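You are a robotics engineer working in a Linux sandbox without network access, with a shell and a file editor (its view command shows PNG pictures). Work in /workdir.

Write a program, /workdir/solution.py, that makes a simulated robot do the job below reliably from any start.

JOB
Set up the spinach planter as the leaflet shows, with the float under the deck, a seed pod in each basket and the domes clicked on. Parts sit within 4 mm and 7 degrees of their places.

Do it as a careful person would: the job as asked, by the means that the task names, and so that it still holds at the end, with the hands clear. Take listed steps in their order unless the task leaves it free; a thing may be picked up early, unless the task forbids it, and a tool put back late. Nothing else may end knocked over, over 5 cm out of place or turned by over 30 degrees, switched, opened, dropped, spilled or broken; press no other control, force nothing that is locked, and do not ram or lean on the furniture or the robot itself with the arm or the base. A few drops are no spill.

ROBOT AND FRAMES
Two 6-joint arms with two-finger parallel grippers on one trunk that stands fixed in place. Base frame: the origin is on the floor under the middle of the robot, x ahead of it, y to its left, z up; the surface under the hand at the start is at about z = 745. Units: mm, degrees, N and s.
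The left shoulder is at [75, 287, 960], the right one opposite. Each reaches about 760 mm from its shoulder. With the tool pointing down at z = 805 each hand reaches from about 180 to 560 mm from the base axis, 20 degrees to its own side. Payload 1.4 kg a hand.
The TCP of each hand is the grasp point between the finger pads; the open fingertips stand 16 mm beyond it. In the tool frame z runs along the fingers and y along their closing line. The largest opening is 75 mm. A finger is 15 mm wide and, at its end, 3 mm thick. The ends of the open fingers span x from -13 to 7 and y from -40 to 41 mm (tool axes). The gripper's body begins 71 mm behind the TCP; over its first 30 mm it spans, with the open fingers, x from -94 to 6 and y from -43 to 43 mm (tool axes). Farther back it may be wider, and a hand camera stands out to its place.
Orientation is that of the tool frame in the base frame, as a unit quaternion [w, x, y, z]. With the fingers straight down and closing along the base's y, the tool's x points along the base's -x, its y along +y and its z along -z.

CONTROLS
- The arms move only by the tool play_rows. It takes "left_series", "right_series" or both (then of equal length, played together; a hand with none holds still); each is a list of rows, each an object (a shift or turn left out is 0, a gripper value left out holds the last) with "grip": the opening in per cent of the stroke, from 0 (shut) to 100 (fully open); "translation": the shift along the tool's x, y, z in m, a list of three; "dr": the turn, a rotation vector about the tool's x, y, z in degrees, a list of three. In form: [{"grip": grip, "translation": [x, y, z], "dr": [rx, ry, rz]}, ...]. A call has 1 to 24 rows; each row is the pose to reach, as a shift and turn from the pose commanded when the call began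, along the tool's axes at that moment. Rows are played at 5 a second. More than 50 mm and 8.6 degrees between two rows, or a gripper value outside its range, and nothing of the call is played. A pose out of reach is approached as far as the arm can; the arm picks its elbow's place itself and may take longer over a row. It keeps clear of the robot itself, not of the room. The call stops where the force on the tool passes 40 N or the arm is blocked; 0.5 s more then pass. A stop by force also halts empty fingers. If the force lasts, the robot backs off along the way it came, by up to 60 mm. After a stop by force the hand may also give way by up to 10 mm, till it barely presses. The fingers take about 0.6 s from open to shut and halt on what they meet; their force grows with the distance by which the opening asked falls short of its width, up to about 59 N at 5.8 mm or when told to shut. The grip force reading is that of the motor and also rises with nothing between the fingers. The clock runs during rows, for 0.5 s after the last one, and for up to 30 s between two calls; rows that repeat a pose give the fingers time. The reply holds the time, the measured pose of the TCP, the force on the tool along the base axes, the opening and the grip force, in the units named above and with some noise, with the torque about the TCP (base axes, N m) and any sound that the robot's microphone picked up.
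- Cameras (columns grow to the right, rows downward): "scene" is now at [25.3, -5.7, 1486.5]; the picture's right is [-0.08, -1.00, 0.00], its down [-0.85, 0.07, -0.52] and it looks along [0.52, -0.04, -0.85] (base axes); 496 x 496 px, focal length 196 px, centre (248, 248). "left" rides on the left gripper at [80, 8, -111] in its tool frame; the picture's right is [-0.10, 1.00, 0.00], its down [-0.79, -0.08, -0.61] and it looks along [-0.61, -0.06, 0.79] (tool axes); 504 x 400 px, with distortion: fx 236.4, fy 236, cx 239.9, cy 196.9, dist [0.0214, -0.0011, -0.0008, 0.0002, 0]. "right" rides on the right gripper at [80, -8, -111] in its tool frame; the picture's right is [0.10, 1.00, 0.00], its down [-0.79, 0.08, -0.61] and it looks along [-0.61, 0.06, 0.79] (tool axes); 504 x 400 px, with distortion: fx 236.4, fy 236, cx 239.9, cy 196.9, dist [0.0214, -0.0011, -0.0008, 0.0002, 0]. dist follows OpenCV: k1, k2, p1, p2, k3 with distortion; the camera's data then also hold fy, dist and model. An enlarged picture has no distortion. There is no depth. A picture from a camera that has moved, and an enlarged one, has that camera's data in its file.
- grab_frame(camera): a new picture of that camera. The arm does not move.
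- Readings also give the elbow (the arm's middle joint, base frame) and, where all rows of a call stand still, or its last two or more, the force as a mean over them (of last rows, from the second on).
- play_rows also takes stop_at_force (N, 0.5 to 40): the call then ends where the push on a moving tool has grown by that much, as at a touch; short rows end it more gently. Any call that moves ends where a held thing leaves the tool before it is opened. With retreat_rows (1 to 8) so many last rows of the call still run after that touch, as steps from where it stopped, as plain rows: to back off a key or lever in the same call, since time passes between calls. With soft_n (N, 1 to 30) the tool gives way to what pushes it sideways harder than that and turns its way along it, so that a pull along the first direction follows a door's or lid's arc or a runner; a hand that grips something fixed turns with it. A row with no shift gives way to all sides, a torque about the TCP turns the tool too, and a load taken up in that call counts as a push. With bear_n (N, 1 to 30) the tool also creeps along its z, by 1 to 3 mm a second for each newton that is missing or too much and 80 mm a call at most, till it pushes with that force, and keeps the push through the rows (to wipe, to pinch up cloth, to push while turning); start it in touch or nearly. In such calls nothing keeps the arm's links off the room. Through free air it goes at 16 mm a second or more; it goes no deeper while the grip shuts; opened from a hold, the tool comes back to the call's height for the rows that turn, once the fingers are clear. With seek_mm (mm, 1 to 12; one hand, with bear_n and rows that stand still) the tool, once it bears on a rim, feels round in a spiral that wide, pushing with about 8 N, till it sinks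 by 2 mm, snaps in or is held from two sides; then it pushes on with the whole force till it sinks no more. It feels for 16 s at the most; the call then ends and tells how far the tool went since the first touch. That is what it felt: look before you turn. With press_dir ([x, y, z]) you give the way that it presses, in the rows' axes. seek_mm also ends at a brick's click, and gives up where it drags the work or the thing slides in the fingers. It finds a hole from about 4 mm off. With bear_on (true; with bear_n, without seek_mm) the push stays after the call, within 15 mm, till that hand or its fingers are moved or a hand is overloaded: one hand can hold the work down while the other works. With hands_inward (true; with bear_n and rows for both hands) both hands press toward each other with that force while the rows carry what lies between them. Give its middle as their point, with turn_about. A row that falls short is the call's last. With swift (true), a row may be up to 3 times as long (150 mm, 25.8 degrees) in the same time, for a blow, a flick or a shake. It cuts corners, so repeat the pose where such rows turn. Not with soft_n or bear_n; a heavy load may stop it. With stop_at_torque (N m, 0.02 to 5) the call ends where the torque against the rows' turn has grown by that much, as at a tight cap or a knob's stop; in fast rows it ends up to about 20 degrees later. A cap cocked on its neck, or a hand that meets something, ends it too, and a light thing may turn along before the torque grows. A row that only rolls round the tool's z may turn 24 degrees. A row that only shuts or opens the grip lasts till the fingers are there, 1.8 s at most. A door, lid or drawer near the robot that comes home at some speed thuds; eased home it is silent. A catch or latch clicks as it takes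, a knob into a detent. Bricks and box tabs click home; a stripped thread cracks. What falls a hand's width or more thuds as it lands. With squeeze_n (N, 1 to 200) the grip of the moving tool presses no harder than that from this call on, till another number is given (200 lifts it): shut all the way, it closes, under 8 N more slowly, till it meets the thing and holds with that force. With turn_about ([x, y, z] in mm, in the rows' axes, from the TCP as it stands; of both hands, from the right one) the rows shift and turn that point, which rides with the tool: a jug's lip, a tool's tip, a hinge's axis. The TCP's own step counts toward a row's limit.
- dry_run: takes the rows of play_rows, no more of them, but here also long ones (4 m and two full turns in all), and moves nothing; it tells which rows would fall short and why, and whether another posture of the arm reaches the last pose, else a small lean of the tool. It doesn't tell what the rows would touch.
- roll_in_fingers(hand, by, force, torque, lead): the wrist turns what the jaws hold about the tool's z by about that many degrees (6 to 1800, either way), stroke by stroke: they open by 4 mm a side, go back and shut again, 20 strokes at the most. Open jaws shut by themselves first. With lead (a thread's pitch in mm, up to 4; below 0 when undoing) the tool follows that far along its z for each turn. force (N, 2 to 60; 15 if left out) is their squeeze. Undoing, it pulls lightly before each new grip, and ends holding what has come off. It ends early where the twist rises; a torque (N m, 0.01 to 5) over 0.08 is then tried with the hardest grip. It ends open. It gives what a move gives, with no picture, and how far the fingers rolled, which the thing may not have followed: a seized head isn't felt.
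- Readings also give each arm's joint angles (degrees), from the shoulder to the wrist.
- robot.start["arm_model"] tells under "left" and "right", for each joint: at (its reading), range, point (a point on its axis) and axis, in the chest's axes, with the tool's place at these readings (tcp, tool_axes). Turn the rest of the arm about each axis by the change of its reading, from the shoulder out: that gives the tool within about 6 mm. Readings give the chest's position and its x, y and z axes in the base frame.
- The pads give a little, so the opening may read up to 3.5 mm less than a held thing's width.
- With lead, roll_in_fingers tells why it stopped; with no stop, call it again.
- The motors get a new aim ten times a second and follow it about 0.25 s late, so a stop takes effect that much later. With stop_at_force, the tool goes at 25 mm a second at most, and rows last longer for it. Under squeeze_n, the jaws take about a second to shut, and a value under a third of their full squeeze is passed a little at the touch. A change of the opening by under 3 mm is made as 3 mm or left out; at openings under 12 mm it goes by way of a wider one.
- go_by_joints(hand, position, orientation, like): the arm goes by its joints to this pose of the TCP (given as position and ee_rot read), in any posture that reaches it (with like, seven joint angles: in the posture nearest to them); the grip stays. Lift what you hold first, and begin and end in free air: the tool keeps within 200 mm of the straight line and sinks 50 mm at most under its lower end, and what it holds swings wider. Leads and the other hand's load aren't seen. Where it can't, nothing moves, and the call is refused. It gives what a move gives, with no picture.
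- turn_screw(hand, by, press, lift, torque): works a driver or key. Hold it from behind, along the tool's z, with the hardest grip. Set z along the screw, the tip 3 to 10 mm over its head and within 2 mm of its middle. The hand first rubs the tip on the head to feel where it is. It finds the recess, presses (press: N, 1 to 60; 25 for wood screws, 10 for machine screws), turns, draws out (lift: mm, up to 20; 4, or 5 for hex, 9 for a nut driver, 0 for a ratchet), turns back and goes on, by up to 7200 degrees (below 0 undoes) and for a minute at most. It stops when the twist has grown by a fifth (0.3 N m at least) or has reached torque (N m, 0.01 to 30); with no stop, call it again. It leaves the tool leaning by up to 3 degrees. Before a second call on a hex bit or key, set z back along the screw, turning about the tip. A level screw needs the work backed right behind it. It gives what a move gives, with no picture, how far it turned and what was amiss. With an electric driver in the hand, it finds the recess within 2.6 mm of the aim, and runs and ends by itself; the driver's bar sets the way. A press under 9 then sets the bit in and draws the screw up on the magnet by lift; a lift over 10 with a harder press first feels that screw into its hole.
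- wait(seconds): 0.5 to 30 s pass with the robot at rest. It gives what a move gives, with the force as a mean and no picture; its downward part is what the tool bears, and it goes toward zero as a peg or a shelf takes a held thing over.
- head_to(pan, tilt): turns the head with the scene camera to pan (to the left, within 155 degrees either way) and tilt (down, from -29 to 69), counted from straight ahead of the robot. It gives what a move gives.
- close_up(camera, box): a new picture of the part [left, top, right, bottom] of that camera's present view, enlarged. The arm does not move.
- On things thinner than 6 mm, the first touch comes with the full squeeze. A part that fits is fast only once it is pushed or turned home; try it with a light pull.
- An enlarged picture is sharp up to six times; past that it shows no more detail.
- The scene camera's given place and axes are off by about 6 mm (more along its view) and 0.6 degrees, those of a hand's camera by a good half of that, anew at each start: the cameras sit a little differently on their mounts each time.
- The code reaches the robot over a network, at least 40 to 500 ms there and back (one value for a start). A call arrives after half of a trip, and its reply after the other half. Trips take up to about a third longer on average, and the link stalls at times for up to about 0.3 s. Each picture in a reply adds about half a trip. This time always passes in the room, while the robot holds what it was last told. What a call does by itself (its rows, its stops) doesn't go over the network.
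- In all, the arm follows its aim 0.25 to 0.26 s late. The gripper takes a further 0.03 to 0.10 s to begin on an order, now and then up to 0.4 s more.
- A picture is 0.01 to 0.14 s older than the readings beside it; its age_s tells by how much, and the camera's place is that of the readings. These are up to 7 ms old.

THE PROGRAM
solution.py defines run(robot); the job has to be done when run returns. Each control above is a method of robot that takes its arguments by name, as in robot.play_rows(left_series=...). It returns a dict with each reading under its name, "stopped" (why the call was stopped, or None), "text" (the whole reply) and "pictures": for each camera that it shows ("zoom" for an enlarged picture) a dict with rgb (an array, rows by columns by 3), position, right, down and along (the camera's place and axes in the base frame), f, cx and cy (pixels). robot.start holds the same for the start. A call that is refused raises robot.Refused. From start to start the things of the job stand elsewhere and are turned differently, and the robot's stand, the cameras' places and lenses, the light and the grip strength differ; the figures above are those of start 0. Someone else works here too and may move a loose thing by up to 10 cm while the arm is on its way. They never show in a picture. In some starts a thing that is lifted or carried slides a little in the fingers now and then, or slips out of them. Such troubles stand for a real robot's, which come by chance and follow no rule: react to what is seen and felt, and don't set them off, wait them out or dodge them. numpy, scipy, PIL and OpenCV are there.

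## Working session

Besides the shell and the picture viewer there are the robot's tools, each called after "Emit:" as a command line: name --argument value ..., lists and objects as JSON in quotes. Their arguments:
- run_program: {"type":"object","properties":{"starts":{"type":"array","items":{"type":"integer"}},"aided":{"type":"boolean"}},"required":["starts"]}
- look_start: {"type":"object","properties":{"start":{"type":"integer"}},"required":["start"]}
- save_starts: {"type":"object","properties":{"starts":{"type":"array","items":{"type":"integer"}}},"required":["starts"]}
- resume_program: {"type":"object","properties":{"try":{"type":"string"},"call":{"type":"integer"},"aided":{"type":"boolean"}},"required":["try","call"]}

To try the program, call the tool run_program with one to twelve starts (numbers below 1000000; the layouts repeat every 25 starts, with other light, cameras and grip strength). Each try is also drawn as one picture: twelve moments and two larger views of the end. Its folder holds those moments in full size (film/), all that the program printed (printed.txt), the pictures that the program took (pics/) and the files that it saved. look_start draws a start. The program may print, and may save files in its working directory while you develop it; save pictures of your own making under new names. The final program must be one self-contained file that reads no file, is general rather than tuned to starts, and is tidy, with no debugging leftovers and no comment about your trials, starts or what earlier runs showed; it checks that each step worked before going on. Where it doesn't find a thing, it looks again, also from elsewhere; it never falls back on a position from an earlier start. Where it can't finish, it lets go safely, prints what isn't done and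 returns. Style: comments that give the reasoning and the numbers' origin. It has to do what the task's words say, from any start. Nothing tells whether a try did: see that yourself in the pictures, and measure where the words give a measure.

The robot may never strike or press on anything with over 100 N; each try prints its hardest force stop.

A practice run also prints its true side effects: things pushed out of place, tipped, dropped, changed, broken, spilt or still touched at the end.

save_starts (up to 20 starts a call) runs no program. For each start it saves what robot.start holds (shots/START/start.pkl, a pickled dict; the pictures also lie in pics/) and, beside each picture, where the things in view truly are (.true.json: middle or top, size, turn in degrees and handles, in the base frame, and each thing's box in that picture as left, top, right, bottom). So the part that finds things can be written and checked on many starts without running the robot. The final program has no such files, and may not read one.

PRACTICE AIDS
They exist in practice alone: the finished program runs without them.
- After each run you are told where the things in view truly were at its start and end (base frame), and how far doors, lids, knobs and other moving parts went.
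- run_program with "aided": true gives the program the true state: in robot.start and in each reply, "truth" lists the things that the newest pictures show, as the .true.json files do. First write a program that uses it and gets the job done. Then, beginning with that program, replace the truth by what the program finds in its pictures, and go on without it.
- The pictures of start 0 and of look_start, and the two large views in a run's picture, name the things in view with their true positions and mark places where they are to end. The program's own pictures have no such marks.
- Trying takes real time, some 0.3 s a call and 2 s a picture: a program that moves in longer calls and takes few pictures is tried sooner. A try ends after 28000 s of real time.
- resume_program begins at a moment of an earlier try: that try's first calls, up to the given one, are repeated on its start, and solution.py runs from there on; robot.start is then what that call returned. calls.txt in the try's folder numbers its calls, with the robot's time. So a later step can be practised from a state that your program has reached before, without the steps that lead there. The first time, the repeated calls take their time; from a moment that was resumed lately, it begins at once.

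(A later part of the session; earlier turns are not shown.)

```bash
cd /workdir && cat src/60_plan.py src/10_geometry.py
```

```text
# ---------------------------------------------------------------------------
# Choosing grasps and routes
# ---------------------------------------------------------------------------
STANDOFF = 70.0  # from this far back the hand camera sees a part past the fingers
HOVER = 18.0     # how far above its first gate a part comes in
PARK = {hand: vec(85 * SIDE[hand], -12, 100, 80, 0, 0) for hand in HANDS}  # out of the scene camera's sight
RANDOM = np.random.default_rng(0)
TRUNK = [box((-150, 90), (-90, 90), (0, 1600))] + [cone([(60, 0), (60, 990)]).at(pose(BASE[h] * (1, 1, 0))) for h in HANDS]

# A place in the planter: its pose in the tank's frame, the poses above it at which the part is
# lined up on its way in, by how much it may be off sideways there, and from how high it may be let go.
# A tight one also has the height of the rim on which the part can catch.
Seat = namedtuple("Seat", "shape pose gates play drops rim", defaults=[None])
Stance = namedtuple("Stance", "cost tool opening")
NOWHERE = Stance(np.inf, None, None)


def strain(q):
    """A cost for postures near the end of a joint's range or with a nearly straight elbow."""
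    free = slack(q)
    return np.where(free < 2, np.inf, np.maximum(10 - free, 0) / 5 + np.maximum(40 - np.nan_to_num(q[..., 2]), 0) / 20)


@lru_cache
def grasps_of(shape):
    """The grasps at which only the pads touch the part, on the way in as well."""
    room = Room(shape.solids)
    return [g for g in shape.grasps if all(room.gaps(balls_at(backed(g.pose, back), hand_balls(g.width + more))).min() > 0.5
                                           for back, more in ((0, 3), (15, 10), (35, 10)))] + shape.grasps_within


class Stances:
    """Where an arm can have its tool to hold a part at pose T: by grasp, and by the part's symmetries.

    Reach is worked out for all at once and gives a lower bound of the cost; room only when asked.
    `ways` lists (height above T, play of each open finger, cost), the best first.
    """

    def __init__(self, arm, shape, T, grasps, room, rise, ways):
        self.arm, self.grasps, self.room, self.ways, self.known = arm, grasps, room, ways, {}
        poses = np.array([pose(R=turn(Z * spin)) for spin in shape.spins])
        self.tools = tools = T @ poses @ np.array([g.pose for g in grasps])[:, None]
        q = arm.roughly(np.array([tools, backed(tools, STANDOFF), shifted(tools, rise * Z)]))
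        lean, tilt = np.arccos(np.clip(-tools[..., 2, 2], -1, 1)), abs(tools[..., 2, 1])
        way = np.nan_to_num(abs(q[1] - arm.q).max(-1))
        self.bounds = strain(q).max(0) + 1.5 * lean + 3 * tilt + way / 150

    def best(self, i):
        if i not in self.known:
            best = NOWHERE
            for k in np.argsort(self.bounds[i]):
                if self.bounds[i, k] >= best.cost:
                    break
                for height, play, cost in self.ways:
                    tool, opening = shifted(self.tools[i, k], height * Z), min(round(self.grasps[i].width + 2 * play), 75)
                    cost += self.bounds[i, k]
                    if cost < best.cost:
                        best = min(best, Stance(cost + self.crowding(tool, opening, self.grasps[i].width), tool, opening),
                                   key=lambda stance: stance.cost)
            self.known[i] = best
        return self.known[i]

    def crowding(self, tool, opening, width):
        """A cost for what comes near the hand, open or shut, and near its way there."""
        balls = [self.arm.balls(self.arm.roughly(tool), opening, False), balls_at(tool, hand_balls(round(width)))]
        gaps = self.room.gaps(np.vstack(balls))
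        if gaps.min() < 1.5:
            return np.inf
        way = self.room.gaps(np.vstack([balls_at(backed(tool, back), hand_balls(opening)) for back in (15, 35, STANDOFF)]))
        gaps = np.minimum(gaps, way - 1)
        return np.inf if gaps.min() < 1.5 else float((np.maximum(9 - gaps, 0) ** 2).sum() / 20)


def rise_of(thing, room):
    """How far a part has to be lifted to come clear of all that is round it."""
    balls = balls_at(thing.pose, thing.shape.balls)
    return next((up for up in (20, 35, 50, 65) if room.gaps(balls + (0, 0, up, 0)).min() > 8), 80)


def picking(arm, thing, grasps, room):
    ways = (0, 10, 0), (0, 7, 0.7), (0, 4.5, 2)
    return Stances(arm, thing.shape, thing.pose, grasps, room, rise_of(thing, room), ways)


def placing(arm, seat, tank, grasps, room):
    ways = [(drop, play, drop / 5 + cost) for drop in seat.drops for play, cost in ((8, 0), (4, 1))]
    return Stances(arm, seat.shape, tank @ seat.pose, grasps, room, seat.gates[0][2, 3] - seat.pose[2, 3] + HOVER, ways)


def best_grasp(pick, place, limit=np.inf):
    """The cheapest grasp that suits both ends, as (cost, index), if there is one under the limit."""
    own = np.array([g.cost for g in pick.grasps])
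    bounds, best = own + pick.bounds.min(1) + place.bounds.min(1), (limit, None)
    for i in np.argsort(bounds):
        if bounds[i] >= best[0]:
            break
        cost = own[i] + place.best(i).cost
        if cost + pick.bounds[i].min() < best[0] and cost + pick.best(i).cost < best[0]:
            best = (cost + pick.best(i).cost, i)
    return best


def apart(a, b):
    """The distance between two sets of balls."""
    return float((cdist(a[:, :3], b[:, :3]) - a[:, 3:] - b[:, 3]).min())


def second_grasps(first, place):
    """How the other hand can take a part from grasp `first` and seat it: (cost, grasp), the best first."""
    giver = np.vstack([balls_at(backed(first.pose, back), hand_balls(round(first.width + more)))
                       for back, more in ((0, 0), (0, 14), (25, 14))])
    own, found = np.array([g.cost for g in place.grasps]), []
    for i in np.argsort(own + place.bounds.min(1))[:40]:
        grasp = place.grasps[i]
        for spin in range(0, 360, 15) if np.isfinite(place.best(i).cost) else ():
            T = pose(R=turn(Z * spin)) @ grasp.pose
            free = min(apart(giver, balls_at(backed(T, back), hand_balls(grasp.width + more)))
                       for back, more in ((0, 0), (0, 18), (25, 18)))
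            if free > 3:
                found.append((own[i] + place.best(i).cost + max(12 - free, 0) / 2, grasp._replace(pose=T)))
    return sorted(found, key=lambda f: f[0])


def meeting(giver, taker, grasps, room, spot):
    """The tool poses near a spot at which one hand can take what the other holds, by one of these grasps."""
    axes = np.array([turn(Z * yaw) @ turn(Y * -lean) @ tool_axes(roll) for yaw, lean, roll in
                     product(range(-120, 121, 15), range(30, 121, 15), range(-180, 180, 20))])
    offsets = np.array(list(product((-60, 0), (-60, 0, 60), (0, 50))))
    gives = np.tile(np.eye(4), (len(offsets), len(axes), 1, 1))
    gives[..., :3, :3], gives[..., :3, 3] = axes, spot + offsets[:, None]
    costs = strain(giver.roughly(np.array([gives, backed(gives, 50)]))).max(0) + np.linalg.norm(offsets, axis=1)[:, None] / 60
    gives, costs, best = gives[np.isfinite(costs)], costs[np.isfinite(costs)], (np.inf,)
    costs = costs + abs(giver.roughly(gives)[:, 3:]).max(1) / 60
    for own, grasp in grasps[:12]:
        takes = gives @ giver.held.pose @ grasp.pose
        q = taker.roughly(np.array([takes, backed(takes, STANDOFF)]))
        total = own + costs + strain(q).max(0) + np.nan_to_num(abs(q[0, :, 3:]).max(1)) / 60
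        for k in np.argsort(total)[:60]:
            if total[k] >= best[0]:
                break
            a = np.vstack([giver.balls(giver.roughly(backed(gives[k], back)), 75) for back in (0, 50)])
            b = taker.balls(q[0, k], 75)
            if room.gaps(np.vstack([a, b])).min() > 25 and apart(giver.link_balls(giver.roughly(gives[k])), b) > 20 \
                    and apart(taker.link_balls(q[0, k]), a) > 20:
                best = total[k], gives[k], grasp
    if len(best) == 1:
        raise Trouble(f"no place for the hands to pass the {giver.held.shape.name}")
    return best[1:]


def route(arm, goal, opening, room, margin):
    """Corners in joint space from where the arm is to `goal`, `margin` mm clear of the room if it can.

    The ways are straight, have either end raised and drawn in, or make a random detour; the shortest is
    tried first. Less clearance counts as extra length, and so does the height at which a part is carried.
    """
    def gap_at(q):
        return room.gaps(arm.balls(q, opening)).min()

    def raised(q):
        T = forward(arm.hand, q)
        inward = unit((BASE[arm.hand] - T[:3, 3]) * (1, 1, 0))
        moves = ((30, 0), (60, 0), (100, 0), (70, 15), (120, 40), (180, 90), (20, 90), (80, 170), (220, 170))
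        found = inverse(arm.hand, np.array([shifted(T, up * Z + back * inward) for up, back in moves]))
        return [q] + [np.clip(f, LOWEST + 3, HIGHEST - 3) for f in found if not np.isnan(f).any()]

    def clear(corners, margin):
        path = arm.paced(corners, 15)
        need = np.minimum(ends[0] + 2 * np.arange(len(path)), ends[1] + 2 * np.arange(len(path))[::-1]) - 2
        order = np.argsort(np.arange(len(path)) % 5, kind="stable")  # coarse first, to fail early
        return all(gap_at(path[i]) >= min(need[i], margin) for i in order)

    def near(q):
        return np.clip(q + RANDOM.normal((0, -10, 5, 0, 0, 0), (10, 12, 15, 20, 20, 20)), LOWEST + 5, HIGHEST - 5)

    start = arm.angles
    ends = gap_at(start), gap_at(goal)
    # Where an end is in a tight spot, the freest postures near it are tried as well.
    firsts, lasts = (raised(q) + sorted((near(q) for _ in range(40 * (free < 5))), key=gap_at)[-4:]
                     for q, free in zip((start, goal), ends))
    ways = [[start, a, b, goal] for a in firsts for b in lasts]
    ways += [[start, a, near((a + b) / 2), b, goal] for _, a, b, _ in RANDOM.choice(ways, 150)]
    lengths = [abs(np.diff(way, axis=0)).sum(0) @ vec(3, 3, 2, 1, 1, 0.3) + 100 * len(way)
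               + (arm.held and 1.5 * max(forward(arm.hand, q)[2, 3] for q in way[1:-1]) or 0) for way in ways]
    choices = [(length + extra, share, way) for length, way in zip(lengths, ways)
               for share, extra in ((1, 0), (0.6, 150), (0.25, 2000))]
    for _, share, way in sorted(choices, key=lambda choice: choice[0]):
        if clear(way, share * margin):
            return way
    raise Trouble(f"no clear route for the {arm.hand} arm")
from collections import namedtuple
from copy import copy
from functools import lru_cache
from itertools import combinations, product

import cv2
import numpy as np
from scipy.linalg import eigh
from scipy.spatial import ConvexHull
from scipy.spatial.distance import cdist
from scipy.spatial.transform import Rotation

# ---------------------------------------------------------------------------
# Rigid geometry. A pose is a 4 x 4 matrix; lengths are mm, angles degrees.
# ---------------------------------------------------------------------------
X, Y, Z = np.eye(3)
HANDS = ("left", "right")
OTHER = {"left": "right", "right": "left"}
SIDE = {"left": 1.0, "right": -1.0}


def vec(*values):
    return np.array(values, float)


def norm(v):
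    return float(np.linalg.norm(v))


def unit(v):
    return np.asarray(v, float) / max(norm(v), 1e-12)


def turn(rotvec):
    """Rotation matrix of a rotation vector in degrees."""
    return cv2.Rodrigues(np.radians(np.asarray(rotvec, float)))[0]


def rotvec(R):
    return Rotation.from_matrix(R[:3, :3]).as_rotvec(degrees=True)


def angle(a, b):
    return float(np.degrees(np.arctan2(norm(np.cross(a, b)), np.dot(a, b))))


def swing(a, b):
    """The least rotation that takes direction a to direction b."""
    axis = np.cross(a, b)
    if norm(axis) < 1e-9:
        axis = np.cross(a, X if abs(a[0]) < 0.9 else Y)
    return turn(unit(axis) * angle(a, b))


def pose(p=(0, 0, 0), R=None):
    T = np.eye(4)
    T[:3, 3] = p
    if R is not None:
        T[:3, :3] = R
    return T


def inv(T):
    return pose(-T[:3, :3].T @ T[:3, 3], T[:3, :3].T)


def apply(T, points):
    return np.asarray(points, float) @ T[:3, :3].T + T[:3, 3]


def shifted(T, d):
    T = T.copy()
    T[..., :3, 3] += d
    return T


def backed(T, mm):
    """A tool pose drawn back along its fingers."""
    return shifted(T, -mm * T[..., :3, 2])


def nudged(T, step):
    """T shifted by step[:3] and turned about its own origin by step[3:], in base axes."""
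    return pose(T[:3, 3] + step[:3], turn(step[3:]) @ T[:3, :3])


def gap(A, B):
    """The step that nudges pose A to pose B."""
    return np.r_[B[:3, 3] - A[:3, 3], rotvec(B[:3, :3] @ A[:3, :3].T)]


def heading(v):
    return float(np.degrees(np.arctan2(v[1], v[0])))


def tool_axes(yaw, lean=0.0):
    """Fingers down, then leant about their closing line so that they point towards `yaw`."""
    return turn(Z * yaw) @ turn(Y * -lean) @ np.diag([-1.0, 1.0, -1.0])


# ---------------------------------------------------------------------------
# Arm kinematics, read off robot.start["arm_model"]. Both arms are described
# alike by six angles: base yaw, shoulder, elbow, wrist pitch, wrist yaw, roll.
# ---------------------------------------------------------------------------
BASE = {hand: vec(60, 300 * SIDE[hand], 960) for hand in HANDS}
SHOULDER_OUT, UPPER_ARM = 20.0, 264.0
FOREARM, FOREARM_BEND = float(np.hypot(245, 60)), float(np.degrees(np.arctan2(60, 245)))
WRIST, HAND_LENGTH, TCP_OFFSET = 74.0, 166.3, 44.0
LOWEST = vec(-140, -80, 16, -88, -88, -118)
HIGHEST = vec(140, 118, 175, 88, 88, 118)


def links(hand, q):
    """The frames after each of the six joints, and last the tool's pose."""
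    frames = [pose(BASE[hand], turn(Z * q[0]))]
    for offset, spin in (((SHOULDER_OUT, 0, 0), Y * q[1]), ((0, 0, UPPER_ARM), Y * q[2]),
                         ((-60, 0, 245), Y * q[3]), ((0, 0, WRIST), X * q[4]),
                         ((0, 0, 0), Z * q[5]), ((TCP_OFFSET, 0, HAND_LENGTH), Z * 0)):
        frames.append(frames[-1] @ pose(offset, turn(spin)))
    return frames


def forward(hand, q):
    return links(hand, q)[-1]


def inverse(hand, T):
    """The joint angles (elbow up) for one tool pose or an array of them; NaN where the arm is too short."""
    wrist = T[..., :3, 3] - TCP_OFFSET * T[..., :3, 0] - HAND_LENGTH * T[..., :3, 2] - BASE[hand]
    yaw = np.arctan2(wrist[..., 1], wrist[..., 0])
    c, s = np.cos(yaw)[..., None], np.sin(yaw)[..., None]
    ahead, aside = c * T[..., 0, :3] + s * T[..., 1, :3], c * T[..., 1, :3] - s * T[..., 0, :3]
    pitch = np.arctan2(ahead[..., 2], T[..., 2, 2]) % (2 * np.pi)
    out = np.hypot(wrist[..., 0], wrist[..., 1]) - SHOULDER_OUT - WRIST * np.sin(pitch)
    up = wrist[..., 2] - WRIST * np.cos(pitch)
    c = (out ** 2 + up ** 2 - UPPER_ARM ** 2 - FOREARM ** 2) / (2 * UPPER_ARM * FOREARM)
    bend = np.arccos(np.where(abs(c) <= 1, c, np.nan))
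    shoulder = np.arctan2(out, up) - np.arctan2(FOREARM * np.sin(bend), UPPER_ARM + FOREARM * c)
    elbow = bend + np.radians(FOREARM_BEND)
    side, roll = -np.arcsin(np.clip(aside[..., 2], -1, 1)), np.arctan2(aside[..., 0], aside[..., 1])
    return np.degrees(np.stack([yaw, shoulder, elbow, pitch - shoulder - elbow, side, roll], -1))


def slack(q):
    """How many degrees the nearest joint is from the end of its range."""
    return np.nan_to_num(np.minimum(q - LOWEST, HIGHEST - q).min(-1), nan=-99.0)


def tool_of(reply, hand):
    w, x, y, z = reply[hand + "_ee_rot"]
    return pose(reply[hand + "_position"], Rotation.from_quat([x, y, z, w]).as_matrix())
```

```bash
cd /workdir && cat src/40_arm.py
```

```text
# ---------------------------------------------------------------------------
# One arm: where its hand truly is, and how to bring it somewhere
# ---------------------------------------------------------------------------
FRICTION = vec(0.30, 0.65, 0.50, 0.38, 0.45, 0.42)  # degrees by which each joint stops short of its aim
BACKLASH = 0.15  # degrees by which the arm trails the base motor; gravity takes up the other joints' play
LEAD = FRICTION + vec(BACKLASH, 0, 0, 0, 0, 0)
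STIFFNESS = np.radians(vec(80, 80, 80, 10, 10, 10))  # N m per degree between aim and angle, from force readings
# Rough link masses (frame, centre, kg); they only give the shape of the sag, whose size is fitted.
MASSES = ((1, (0, 0, 132), 1.47), (2, (-50, 0, 125), 1.0), (3, (0, 0, 40), 0.47), (4, (0, 0, 20), 0.4),
          (5, (5, 0, 70), 0.7))
# The errors that are fitted at each start, as (usual value, spread): six joint offsets, the base's
# shift and tilt, the camera's shift and tilt on its mount, and the give of joints 2 to 5 per N m.
ERRORS = np.array([(0, 0.8), (0.6, 0.6), (0, 0.6), (0, 3), (0, 2), (0, 3),
                   (0, 15), (0, 12), (3, 5), (0, 0.3), (-0.7, 0.3), (0, 0.6),
                   (0, 4), (0, 4), (0, 4), (0, 0.35), (0, 0.35), (0, 0.35),
                   (0.03, 0.015), (0.005, 0.015), (0.3, 0.15), (0.5, 0.3)])
UNMODELLED = np.diag(vec(0.4, 0.4, 0.4, 0.05, 0.05, 0.05) ** 2)  # what that model leaves, mm and degrees
# The links as rows of balls: (frame, from, to, radius).
LINKS = ((1, (0, 0, 150), (0, 0, 264), 50), (2, (-60, 0, 30), (-60, 0, 245), 42), (3, (0, 0, 37), (0, 0, 74), 40))


class Trouble(Exception):
    """A step did not work; the message says what was seen or felt."""


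def jacobian(hand, q):
    """Tool shift (mm) and turn (rad) per radian of each joint, and gravity's torque on each (N m)."""
    frames = links(hand, q)
    axes = np.array([f[:3, k] for f, k in zip(frames, (2, 1, 1, 1, 0, 2))])
    origins = np.array([f[:3, 3] for f in frames[:6]])
    torque = np.zeros(6)
    for k, centre, mass in MASSES:
        arm = apply(frames[k], centre) - origins[:k + 1]
        torque[:k + 1] += 9.81e-3 * mass * (axes[:k + 1, 1] * arm[:, 0] - axes[:k + 1, 0] * arm[:, 1])
    return np.vstack([np.cross(axes, frames[6][:3, 3] - origins).T, axes.T]), torque


def take(robot, camera, whole, points, margin):
    """A camera's whole picture, or an enlarged one of the part that shows these points."""
    if points is None:
        return View(robot.grab_frame(camera=camera)["pictures"][camera])
    pixels = np.clip(whole.project(points), 0, whole.size)
    low, high = pixels.min(0) - margin, pixels.max(0) + margin
    size = whole.size * np.clip(((high - low) / whole.size).max(), 1 / 6, 0.98)  # sharp up to six times
    low = np.clip((low + high - size) / 2, 0, whole.size - size)
    reply = robot.close_up(camera=camera, box=[int(v) for v in np.r_[low, low + size]])
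    return View(reply["pictures"]["zoom"])


class Arm:
    def __init__(self, robot, hand):
        self.robot, self.hand = robot, hand
        self.whole = View(robot.start["pictures"][hand])
        self.mount = inv(tool_of(robot.start, hand)) @ self.whole.given
        self.forget()
        self.held, self.held_doubt = None, None             # a Thing and its covariance, in the tool frame
        self.held_width = 0.0                               # the opening at which it was gripped
        self.clicks = 0                                     # how many were heard while this arm moved
        self.q = inverse(hand, tool_of(robot.start, hand))  # the motors' angles, as read
        self.aim, self.aim_known = self.q.copy(), True      # and as last commanded
        self.load = np.zeros(6)                             # the share of the aim that bears a force
        self.base_angle = self.q[0]                         # the arm's side of the base joint's play
        self.read(robot.start)

    # -- the true pose ------------------------------------------------------
    def forget(self):
        self.errors, self.covariance, self.sightings = ERRORS[:, 0].copy(), np.diag(ERRORS[:, 1] ** 2), []
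        self.local = np.eye(4)  # a further correction, which holds near one posture only

    def footing(self, errors):
        base = pose(BASE[self.hand])
        return self.local @ nudged(base, errors[6:12]) @ inv(base)

    @staticmethod
    def sag(errors, torque):
        return np.r_[0, errors[18:22], 0] * torque + vec(0, 0, 0, 0.09, 0.09, 0) * np.tanh(torque / 0.05)

    def model(self, q, errors=None, torque=None):
        e = self.errors if errors is None else errors
        torque = jacobian(self.hand, q)[1] if torque is None else torque
        return self.footing(e) @ forward(self.hand, q + e[:6] + self.sag(e, torque))

    def camera(self, q, errors=None, torque=None):
        e = self.errors if errors is None else errors
        return self.model(q, e, torque) @ nudged(self.mount, e[12:18])

    @property
    def angles(self):
        return np.r_[self.base_angle, self.q[1:]]

    @property
    def tool(self):
        return self.model(self.angles)

    def roughly(self, T):
        """The joint angles for one tool pose or many, but for the sag of about half a degree."""
        return inverse(self.hand, inv(self.footing(self.errors)) @ T) - self.errors[:6]

    def solve(self, T):
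        """The joint angles that truly bring the tool to T."""
        q = self.roughly(T)
        if slack(q) < 0:
            raise Trouble(f"the {self.hand} hand cannot reach {T[:3, 3].round()}")
        return q - self.sag(self.errors, jacobian(self.hand, q)[1])

    def read(self, reply):
        self.reply, self.opening = reply, reply[self.hand + "_gripper_width"]
        self.clicks += any(word in str(reply.get("heard")) for word in ("snap", "click"))
        self.moved_to(tool_of(reply, self.hand))

    def moved_to(self, T):
        q = inverse(self.hand, T)
        self.q = self.q if np.isnan(q).any() else q
        self.base_angle = float(np.clip(self.base_angle, self.q[0] - BACKLASH, self.q[0] + BACKLASH))

    def frames(self, q):
        return self.footing(self.errors) @ np.array(links(self.hand, q + self.errors[:6]))

    def link_balls(self, q):
        frames = self.frames(q)
        return np.vstack([balls_at(frames[k], np.linspace((*a, r), (*b, r), 5)) for k, a, b, r in LINKS])

    def balls(self, q, opening, loaded=True):
        """The room that the arm, its hand and what it holds take up at these joint angles."""
        tool = self.frames(q)[6]
        held = [balls_at(tool @ self.held.pose, self.held.shape.balls)] if loaded and self.held else []
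        return np.vstack([self.link_balls(q), balls_at(tool, hand_balls(round(opening)))] + held)

    def solids(self):
        """The arm and its hand as solids."""
        frames, hand = self.frames(self.angles), hand_solids(self.opening) + HAND_BACK
        solids = [box((a[0] - r, a[0] + r), (-r, r), (a[2] - r, b[2] + r)).at(frames[k]) for k, a, b, r in LINKS]
        return solids + [solid.at(self.tool) for solid in hand]

    def burden(self):
        return placed(self.held.shape, self.tool @ self.held.pose) if self.held else []

    # -- the hand camera and the calibration --------------------------------
    def look(self, points=None, margin=25):
        """A picture from the hand camera; enlarged round the given base-frame points, if any."""
        self.whole.pose = self.camera(self.angles)
        view = take(self.robot, self.hand, self.whole, points, margin)
        self.moved_to(view.given @ inv(self.mount))
        view.pose, view.angles = self.camera(self.angles), self.angles
        view.fingers = [s.at(self.tool) for s in hand_solids(self.opening)]
        return view

    def learn(self, view, fit, truth):
        """Refit the arm's errors, given that a thing that stands at `truth` appeared at fit.pose."""
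        weight = fit.seen @ np.linalg.inv(np.eye(6) + UNMODELLED @ fit.seen)
        self.sightings.append((view.angles, view.pose, fit.pose, truth, weight))
        for _ in range(2):
            H = np.diag(ERRORS[:, 1] ** -2.0)
            g = H @ (ERRORS[:, 0] - self.errors)
            for q, assumed, seen, true, weight in self.sightings:
                J, expected = self.sensitivity(q, assumed, true)
                miss = gap(expected, seen)
                weight = weight / (1 + miss @ weight @ miss / 400 * (len(self.sightings) > 4))
                H, g = H + J.T @ weight @ J, g + J.T @ weight @ miss
            self.covariance = np.linalg.inv(H)
            self.errors = self.errors + self.covariance @ g

    def sensitivity(self, q, assumed, true):
        """How a thing's apparent pose changes with each error, and that apparent pose."""
        torque = jacobian(self.hand, q)[1]
        appears = [assumed @ inv(self.camera(q, self.errors + d, torque)) @ true
                   for d in np.vstack([np.zeros(len(ERRORS)), 0.01 * np.eye(len(ERRORS))])]
        return np.column_stack([gap(appears[0], T) for T in appears[1:]]) / 0.01, appears[0]

    def doubt(self, q, T):
        """The covariance of the apparent pose of a thing at T, seen from joint angles q."""
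        J = self.sensitivity(q, self.camera(q), T)[0]
        return J @ self.covariance @ J.T + UNMODELLED

    # -- moving -------------------------------------------------------------
    def play(self, aims, grip=None):
        """Play joint aims as rows, five a second; a step that is too long for one row gets several."""
        rows = [self.aim]
        for q in aims:
            step = gap(forward(self.hand, rows[-1]), forward(self.hand, q))
            rows += list(np.linspace(rows[-1], q, 2 + int(max(norm(step[:3]) / 47, norm(step[3:]) / 8)))[1:])
        for first in range(1, len(rows), 24):
            start, series, motor = inv(forward(self.hand, self.aim)), [], self.q[0]
            for self.aim in rows[first:first + 24]:
                D = start @ forward(self.hand, self.aim)
                series.append({"translation": (D[:3, 3] / 1000).tolist(), "dr": rotvec(D).tolist()})
                if grip is not None:
                    series[-1]["grip"] = float(np.clip(grip / 0.75, 0, 100))
                motor = np.clip(motor, self.aim[0] - FRICTION[0], self.aim[0] + FRICTION[0])
                self.base_angle = np.clip(self.base_angle, motor - BACKLASH, motor + BACKLASH)
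            self.send(series)

    def send(self, series, **options):
        try:
            self.read(self.robot.play_rows(**{self.hand + "_series": series}, **options))
            stopped = self.reply["stopped"]
        except self.robot.Refused as refusal:
            stopped = str(refusal)
        if self.held and self.opening < self.held_width / 2 or "left the tool" in str(stopped):
            self.held, stopped = None, "the part slipped out of the fingers"
        if stopped:
            self.aim, self.aim_known, self.load = self.q.copy(), False, np.zeros(6)
            raise Trouble(f"{self.hand} arm: {stopped}")

    def take_aim(self):
        """Rows count from the commanded pose, which a stop leaves unknown; an absolute move sets it anew."""
        T = forward(self.hand, self.q)
        x, y, z, w = Rotation.from_matrix(T[:3, :3]).as_quat().tolist()
        self.aim, self.aim_known, self.load = self.q.copy(), True, np.zeros(6)
        try:
            self.read(self.robot.go_by_joints(hand=self.hand, position=T[:3, 3].tolist(), orientation=[w, x, y, z],
                                              like=self.reply[self.hand + "_joint angles"]))
        except self.robot.Refused:
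            self.aim_known = False

    def leverage(self, q, point):
        """The shift (mm) and turn (degrees) of a point in the tool frame, per degree of each joint."""
        J = jacobian(self.hand, q)[0]
        return np.vstack([np.radians(J[:3] + np.cross(J[3:].T, forward(self.hand, q)[:3, :3] @ point).T), J[3:]])

    def bearing(self, q, push):
        """What the soft joints' aim needs on top, to carry the load or to push down with the fingertips."""
        point, weight = (self.held.middle, 9.81 * self.held.shape.mass) if self.held else (TIP, 0)
        return np.degrees(self.leverage(q, point)[2]) / 1000 * (weight - push) / STIFFNESS

    def follow(self, path, grip=None, push=0.0, rest=1, extra=0.0):
        """Bring the joints along a path, each aimed ahead of its motion by what friction costs it."""
        aims, at, way = [], self.angles, np.clip((self.aim - self.load - self.angles) / LEAD, -1, 1)
        for q, force in zip(path, np.broadcast_to(push, len(path))):
            moving = abs(q - at) > 0.1
            way, at = np.where(moving, np.sign(q - at), way), np.where(moving, q, at)
            self.load = self.bearing(q, force)
            aims.append(at + way * (LEAD + extra * moving) + self.load)
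        self.play(aims + aims[-1:] * rest, grip)

    def paced(self, corners, speed):
        """Rows along straight lines in joint space, easing in and out; speed in mm a row."""
        corners = np.array(corners)
        fine = np.vstack([np.linspace(a, b, 2 + int(abs(b - a).max() / 8)) for a, b in zip(corners, corners[1:])])
        tools = np.array([forward(self.hand, q)[:3, 3] for q in fine])
        # A row may turn by 8.6 degrees and shift by 50 mm, so a degree counts as 6 mm.
        steps = np.maximum(np.linalg.norm(np.diff(tools, axis=0), axis=1), 6 * abs(np.diff(fine, axis=0)).max(1))
        length = np.r_[0, np.cumsum(steps)]
        n = int(length[-1] / speed) + 2
        rate = np.minimum(1.0, np.minimum(np.arange(n) + 1, n - np.arange(n)) / 2)
        at = np.cumsum(rate) / rate.sum() * length[-1]
        return list(np.column_stack([np.interp(at, length, fine[:, j]) for j in range(6)]))

    def straight(self, A, B, speed):
        """The joint path that takes the tool straight from A to B, slowing down at the end."""
        step = gap(A, B)
        n = int(max(norm(step[:3]), 3 * norm(step[3:])) / speed) + 1
        return [self.solve(nudged(A, step * s)) for s in np.r_[np.arange(1, n), n - 0.4, n] / n]

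    def glide(self, *poses, speed=12.0, **options):
        poses = (self.tool,) + poses
        self.follow(sum((self.straight(A, B, speed) for A, B in zip(poses, poses[1:])), []), **options)

    def settle(self, T, point, tolerance, tries=6):
        """Nudge joints till a point of the tool frame is where T has it, within six tolerances.

        A joint sticks till it jumps by a quarter of a degree, and lands to 0.17 degrees. So as few
        as will do are moved, and one that has stuck is aimed farther ahead the next time.
        """
        extra = np.zeros(6)
        for _ in range(tries):
            miss = gap(self.tool @ pose(point), T @ pose(point)) / tolerance
            if norm(miss) < 1:
                return
            J, options, before = self.leverage(self.q, point) / tolerance[:, None], [], self.angles
            for joints in (list(c) for n in range(1, 7) for c in combinations(range(6), n)):
                step = np.zeros(6)
                step[joints] = np.linalg.solve(J[:, joints].T @ J[:, joints] + 0.05 * np.eye(len(joints)), J[:, joints].T @ miss)
                step = np.sign(step) * np.maximum(abs(step), 0.25)
                options.append((norm(miss - J @ step) ** 2 + (0.17 * norm(J[:, joints])) ** 2, step))
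            step = min(options, key=lambda option: option[0])[1]
            self.follow([before + step], rest=0, extra=extra)
            extra = np.where((step != 0) & (abs(self.angles - before) < 0.08), extra + 0.15, 0.0)
            note("settle", miss * tolerance, step, self.angles - before)  # dev

    def grip(self, *openings, **options):
        """Move the fingers. The aims first go back to where the joints are, or these would creep meanwhile."""
        self.load = self.bearing(self.q, 0)
        self.play([self.q + self.load])
        for _ in range(3):
            self.send([{"grip": float(np.clip(opening / 0.75, 0, 100))} for opening in openings], **options)
            openings, force = openings[-1:], self.reply[self.hand + "_gripper_force"]
            note("fingers", openings, self.opening, force)  # dev
            if abs(self.opening - openings[0]) < 2 or force > 0.5 * min(options.get("squeeze_n", 40), 40):
                return
```

```bash
cd /workdir && cat src/20_vision.py
```

```text
# ---------------------------------------------------------------------------
# Pictures, and the fitting of a known shape to the edges in them
# ---------------------------------------------------------------------------
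class View:
    """One picture with its lens and the pose of its camera."""

    def __init__(self, picture):
        self.rgb = picture["rgb"]
        self.smooth = cv2.GaussianBlur(self.rgb.astype(np.float32), (0, 0), 0.6)
        self.size = vec(self.rgb.shape[1], self.rgb.shape[0])
        self.f = vec(picture["f"], picture.get("fy", picture["f"]))
        self.centre = vec(picture["cx"], picture["cy"]) - 0.5  # to OpenCV's pixel centres
        self.dist = np.asarray(picture.get("dist", np.zeros(5)), float)
        u, _, vt = np.linalg.svd(np.column_stack([picture["right"], picture["down"], picture["along"]]))
        self.given = pose(picture["position"], u @ vt)
        self.pose = self.given.copy()
        self.blockers = []  # solids that hide what lies behind them
        self.fingers = []   # solids against which no edge is trusted, before or behind

    @property
    def eye(self):
        return self.pose[:3, 3]

    def coarse(self, point, grain):
        """The same view, shrunk if need be so that a pixel is at least `grain` mm at a point."""
        shrink = int(4 * grain * self.scale(point)) / 4
        if shrink <= 1:
            return self
        view = copy(self)
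        view.size = np.round(self.size / shrink)
        view.f, view.centre = self.f * view.size / self.size, (self.centre + 0.5) * view.size / self.size - 0.5
        view.smooth = cv2.GaussianBlur(cv2.resize(self.smooth, view.size.astype(int), interpolation=cv2.INTER_AREA), (0, 0), 0.6)
        return view

    def lens(self, points):
        """Pixels of points given in the camera's own frame."""
        p = points[..., :2] / np.maximum(points[..., 2:], 1.0)
        if self.dist.any():
            k1, k2, p1, p2, _ = self.dist
            x, y = np.clip(p[..., 0], -2, 2), np.clip(p[..., 1], -2, 2)
            r2 = x * x + y * y
            s = 1 + k1 * r2 + k2 * r2 * r2
            p = np.stack([x * s + 2 * p1 * x * y + p2 * (r2 + 2 * x * x),
                          y * s + p1 * (r2 + 2 * y * y) + 2 * p2 * x * y], -1)
        return p * self.f + self.centre

    def project(self, points):
        return self.lens(apply(inv(self.pose), points))

    def ray(self, pixel):
        p = (np.asarray(pixel, float) - self.centre) / self.f
        p = p / (1 + self.dist[0] * (p * p).sum(-1, keepdims=True))
        d = np.concatenate([p, np.ones_like(p[..., :1])], -1) @ self.pose[:3, :3].T
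        return d / np.linalg.norm(d, axis=-1, keepdims=True)

    def on_plane(self, pixel, z):
        d = self.ray(pixel)
        return self.eye + d * ((z - self.eye[2]) / d[..., 2:])

    def within(self, pixels, margin=3):
        return ((pixels > margin) & (pixels < self.size - 1 - margin)).all(-1)

    def scale(self, point):
        """Pixels per mm at a point."""
        return self.f[0] / max((point - self.eye) @ self.pose[:3, 2], 20.0)

    def silhouette(self, solids, size=None, corner=0):
        """The pixels that some solids cover, in the whole picture or in a window of it."""
        mask = np.zeros((self.size if size is None else size)[::-1].astype(int), np.uint8)
        for solid in solids:
            local = apply(inv(self.pose), solid.points)
            if local[:, 2].max() > 20:
                pixels = np.clip(self.lens(local) - corner, -4000, 4000)
                cv2.fillConvexPoly(mask, cv2.convexHull(np.round(8 * pixels).astype(np.int32)), 1, shift=3)
        return mask

    def colours(self, pixels):
        flat = pixels.reshape(len(pixels), -1, 2).astype(np.float32)
        out = cv2.remap(self.smooth, flat, None, cv2.INTER_LINEAR, borderMode=cv2.BORDER_REPLICATE)
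        return out.reshape(pixels.shape[:-1] + (3,))


class Solid:
    """The convex hull of some points: used for hiding and for keeping clear."""

    def __init__(self, points, planes=None):
        self.points = np.asarray(points, float)
        self.planes = np.unique(ConvexHull(self.points).equations.round(4), axis=0) if planes is None else planes

    def at(self, T):
        normals = self.planes[:, :3] @ T[:3, :3].T
        return Solid(apply(T, self.points), np.column_stack([normals, self.planes[:, 3] - normals @ T[:3, 3]]))

    def hides(self, eye, points):
        start = self.planes[:, :3] @ eye + self.planes[:, 3]
        rate = (points - eye) @ self.planes[:, :3].T
        t = -start / np.where(abs(rate) < 1e-9, 1e-9, rate)
        enters = np.where(rate < 0, t, 0.0).max(-1)
        leaves = np.where(rate >= 0, t, 1.0).min(-1)
        return (enters < leaves) & (enters < 1 - 1.5 / np.linalg.norm(points - eye, axis=-1))


def box(xs, ys, zs):
    return Solid(list(product(xs, ys, zs)))


class Room:
    """Solids that are to be kept clear of. What moves among them is described by balls (x, y, z, radius)."""

    def __init__(self, solids):
        self.planes = np.float32(np.vstack([solid.planes for solid in solids]))
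        self.firsts = np.cumsum([0] + [len(solid.planes) for solid in solids[:-1]])

    def gaps(self, balls):
        """For each solid, its distance from the nearest ball."""
        heights = self.planes[:, :3] @ np.float32(balls[:, :3].T) + self.planes[:, 3:]
        return (np.maximum.reduceat(heights, self.firsts) - balls[:, 3]).min(1)


# A tone is a mix of log colours, so that the strength of the light drops out of a step in it.
# It is higher on the part's side of an edge than on the other side.
WHITE = vec(-0.5, 0.0, 1.5)   # white plastic has the blue that wood, deck and shadow lack
GREEN = vec(-2.0, 3.0, -1.0)
RED = vec(1.5, -1.5, 0.0)
DARK = vec(-1.0, -0.3, 0.3)
PALE = vec(-2.5, 1.5, 1.0)    # a clear dome or steel, against the orange of the wood
RIM = vec(-1.5, 2.0, 0.5)     # the cut edge of a dome, which catches the light
ANY = vec(0, 0, 0)            # an edge whose brighter side is not known


def logs(rgb):
    return np.log(rgb + 12.0)


def strength(tones, inner, outer):
    """How well steps from one colour to another suit their edges' tones."""
    step, tones = logs(inner) - logs(outer), tones[:, None]
    return np.where(tones.any(-1), (step * tones).sum(-1), np.abs(step).mean(-1))


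def edges(points, tangents, outward, tone, weight=1.0):
    """Edge samples as rows of: point, tangent, direction away from the part, tone, weight."""
    columns = [np.broadcast_to(c, (len(points), 3)) for c in (points, tangents, outward, tone)]
    return np.column_stack(columns + [np.full(len(points), weight)])


def line(a, b, outward, tone, step=6.0, weight=1.0):
    a, b = vec(*a), vec(*b)
    n = max(int(norm(b - a) / step), 2)
    return edges(a + (b - a) * ((np.arange(n) + 0.5) / n)[:, None], unit(b - a), outward, tone, weight)


def circle(centre, radius, tone, side=1.0, n=24, weight=1.0):
    """A level circle; side is 1 where the part lies inside it and -1 for a hole."""
    a = np.arange(n) * 2 * np.pi / n
    out = np.column_stack([np.cos(a), np.sin(a), 0 * a])
    return edges(vec(*centre) + radius * out, np.cross(Z, out), side * out, tone, weight)


def rectangle(half_x, half_y, z, tone, side=1.0, trim=2.0):
    """Four level lines; the short ones are sampled more densely so that they count enough."""
    rows = []
    for s in (-1, 1):
        rows.append(line((s * half_x, trim - half_y, z), (s * half_x, half_y - trim, z), s * side * X, tone, 8))
        rows.append(line((trim - half_x, s * half_y, z), (half_x - trim, s * half_y, z), s * side * Y, tone, 4))
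    return np.vstack(rows)


class Trace:
    """The edges of a shape at pose T that a view can show."""

    def __init__(self, view, shape, T):
        rows = shape.outline(apply(inv(T), view.eye))
        world = apply(T, rows[:, :3])
        local = apply(inv(view.pose), world)
        keep = view.within(view.lens(local)) & (local[:, 2] > 20)
        for solid in view.blockers:
            keep &= ~solid.hides(view.eye, world)
        for solid in view.fingers:
            keep &= ~solid.hides(view.eye, 3 * world - 2 * view.eye)
        rows, local = rows[keep], local[keep]
        R = view.pose[:3, :3].T @ T[:3, :3]
        self.view, self.points, self.tones, self.weights = view, rows[:, :3], rows[:, 9:12], rows[:, 12]
        self.pixels = view.lens(local)
        along = view.lens(local + 0.5 * rows[:, 3:6] @ R.T) - self.pixels
        along /= np.maximum(np.linalg.norm(along, axis=1, keepdims=True), 1e-9)
        across = np.column_stack([-along[:, 1], along[:, 0]])
        out = view.lens(local + 0.5 * rows[:, 6:9] @ R.T) - self.pixels
        self.along, self.normals = along, across * np.sign((across * out).sum(1, keepdims=True) + 1e-12)

    def score(self, shifts, width=1.5):
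        """The edges' mean contrast (-1 to 1) when the trace is moved by each of these pixel shifts."""
        at = self.pixels[:, None] + shifts
        off = width * self.normals[:, None]
        s = np.tanh(strength(self.tones, self.view.colours(at - off), self.view.colours(at + off)) / 0.4)
        return (self.weights @ (s * self.view.within(at, 1))) / max(self.weights.sum(), 1e-9)

    def search(self, reach):
        """For each edge sample, the offset to the best step along its normal and whether there is one."""
        s = np.arange(-reach - 2.5, reach + 2.6, 0.5)
        at = self.pixels[:, None] + s[:, None] * self.normals[:, None]
        rgb = sum(self.view.colours(at + k * self.along[:, None]) for k in (-1.0, 0.0, 1.0)) / 3
        inner, outer, s = rgb[:, :-5], rgb[:, 5:], (s[:-5] + s[5:]) / 2
        steps = strength(self.tones, inner, outer)
        peak = np.zeros_like(steps, bool)
        peak[:, 2:-2] = (steps[:, 2:-2] >= steps[:, 1:-3]) & (steps[:, 2:-2] > steps[:, 3:-1])
        merit = peak * np.sqrt(np.maximum(steps, 0)) * np.exp(-0.5 * (s / (reach + 1)) ** 2)
        best = np.clip(merit.argmax(1), 2, len(s) - 3)
        i = np.arange(len(best))
        # The log tone picks the step; the plain colours place it, as blur mixes them evenly.
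        change = ((inner - outer) * (inner - outer)[i, best][:, None]).sum(-1)
        near = best[:, None] + np.arange(-1, 2)
        top = near[i, change[i[:, None], near].argmax(1)]
        a, b, c = change[i, top - 1], change[i, top], change[i, top + 1]
        offset = s[top] + 0.5 * np.clip(0.5 * (c - a) / np.maximum(2 * b - a - c, 1e-6), -1, 1)
        return offset, (merit[i, best] > 0) & (steps[i, best] > 0.07)


def spread(mm, degrees):
    """The information matrix of a pose known to these standard deviations (numbers or triples)."""
    return np.diag(1 / np.r_[np.broadcast_to(mm, 3), np.broadcast_to(degrees, 3)].astype(float) ** 2)


def spread_about(pivot, T, mm, degrees):
    """The same for pose T, where the deviations are those of the frame `pivot` along its own axes."""
    A = np.kron(np.eye(2), pivot[:3, :3].T)
    A[:3, 3:] = pivot[:3, :3].T @ np.radians(np.cross(np.eye(3), pivot[:3, 3] - T[:3, 3])).T
    return A.T @ spread(mm, degrees) @ A


class Fit:
    """The pose of a shape that best explains the edges in a view, near an expected pose.

    prior is the information matrix of `expected`. After the fit, `seen` is the information that
    the picture alone gave, `support` the share of the edges in view that were found, `weakest`
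    that share for the worst direction (a long part that was moved lengthwise keeps its long
    edges), and `surprise` the squared distance from what was expected, in standard deviations.
    """

    def __init__(self, view, shape, expected, prior, start=None, reaches=(6, 4, 2.5, 2)):
        self.pose = T = expected if start is None else start
        view = view.coarse(T[:3, 3], shape.grain)
        self.expected, self.prior, self.seen = expected, prior, np.zeros((6, 6))
        self.count = self.support = self.weakest = self.surprise = 0
        # A seventh unknown widens the whole outline, as glare or an error of 0.1 mm in a size would.
        held = np.pad(prior, (0, 1))
        held[6, 6] = 1 / (0.3 ** 2 + (0.1 * view.scale(T[:3, 3])) ** 2)
        for reach in reaches:
            trace = Trace(view, shape, T)
            if len(trace.points) < 6:
                return
            offset, found = trace.search(reach)
            arm = trace.points @ T[:3, :3].T
            J = ((view.project(T[:3, 3] + arm + 0.05 * np.eye(3)[:, None]) - trace.pixels) * trace.normals).sum(-1).T / 0.05
            J = np.column_stack([J, np.radians(np.cross(arm, J)), np.ones(len(J))])
            # Neighbouring samples err alike, so they count as 40 independent ones at most.
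            weight = found * trace.weights * min(1.0, 40 / max(found @ trace.weights, 1)) / (0.3 + 0.1 * reach) ** 2
            step, pull = np.zeros(7), np.r_[gap(T, expected), 0]
            for width in (reach, reach / 2, reach / 3, reach / 3):
                w = weight / (1 + ((offset - J @ step) / width) ** 2) ** 2
                H = J.T @ (J * w[:, None])
                step = np.linalg.solve(H + held, J.T @ (w * offset) + held @ pull)
            T = nudged(T, step[:6])
        good = found & (abs(offset - J @ step) < 1.0)
        self.pose, self.count, self.support = T, int(good.sum()), float(trace.weights @ good / trace.weights.sum())
        self.seen = H[:6, :6] - np.outer(H[6, :6], H[6, :6]) / (H + held)[6, 6]
        self.surprise = float((step - pull) @ held @ (step - pull))
        some, every = (J.T @ (J * w[:, None]) + held for w in (good * trace.weights, trace.weights))
        self.weakest = min(float(eigh(some, every, eigvals_only=True)[0]), self.support)

    def with_doubt(self, before, error):
        """The pose and its covariance, if the expected pose has the covariance `before` and what the
        picture tells has a further error of this covariance."""
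        share = np.linalg.inv(np.eye(6) + self.seen @ error)
        doubt = np.linalg.inv(np.linalg.inv(before) + share @ self.seen)
        return nudged(self.expected, doubt @ share @ (self.prior + self.seen) @ gap(self.expected, self.pose)), doubt


def depth_doubt(view, point, share=0.008):
    """The covariance of a pose's distance from the eye: that is judged from size, to about 0.8 per cent."""
    ray = np.r_[share * (point - view.eye), 0, 0, 0]
    return np.outer(ray, ray)


def slide(view, shape, T, radius, step=1.5):
    """T moved across the view to where its outline has the most contrast, and that contrast."""
    trace = Trace(view, shape, T)
    if len(trace.points) < 6:
        return T, 0.0
    k = np.arange(-int(radius / step), int(radius / step) + 1) * step
    shifts = np.array([(u, v) for u in k for v in k if np.hypot(u, v) <= radius])
    score = trace.score(shifts, max(1.5, step))
    best = (score - 0.05 * ((shifts / radius) ** 2).sum(1)).argmax()
    middle = trace.pixels.mean(0)
    R = swing(view.ray(middle), view.ray(middle + shifts[best]))
    return pose(view.eye + R @ (T[:3, 3] - view.eye), R @ T[:3, :3]), float(score[best])


def scan(view, shape, T, shifts):
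    """The contrast of a shape's outline when it is moved from T by each of these 3-D shifts."""
    rows = shape.outline(apply(inv(T), view.eye))
    inner, outer = (view.project(apply(T, rows[:, :3] + side * rows[:, 6:9])[:, None] + shifts) for side in (-2.5, 2.5))
    steps = strength(rows[:, 9:12], view.colours(inner), view.colours(outer))
    return (np.tanh(steps / 0.2) * view.within(outer)).mean(0)
```

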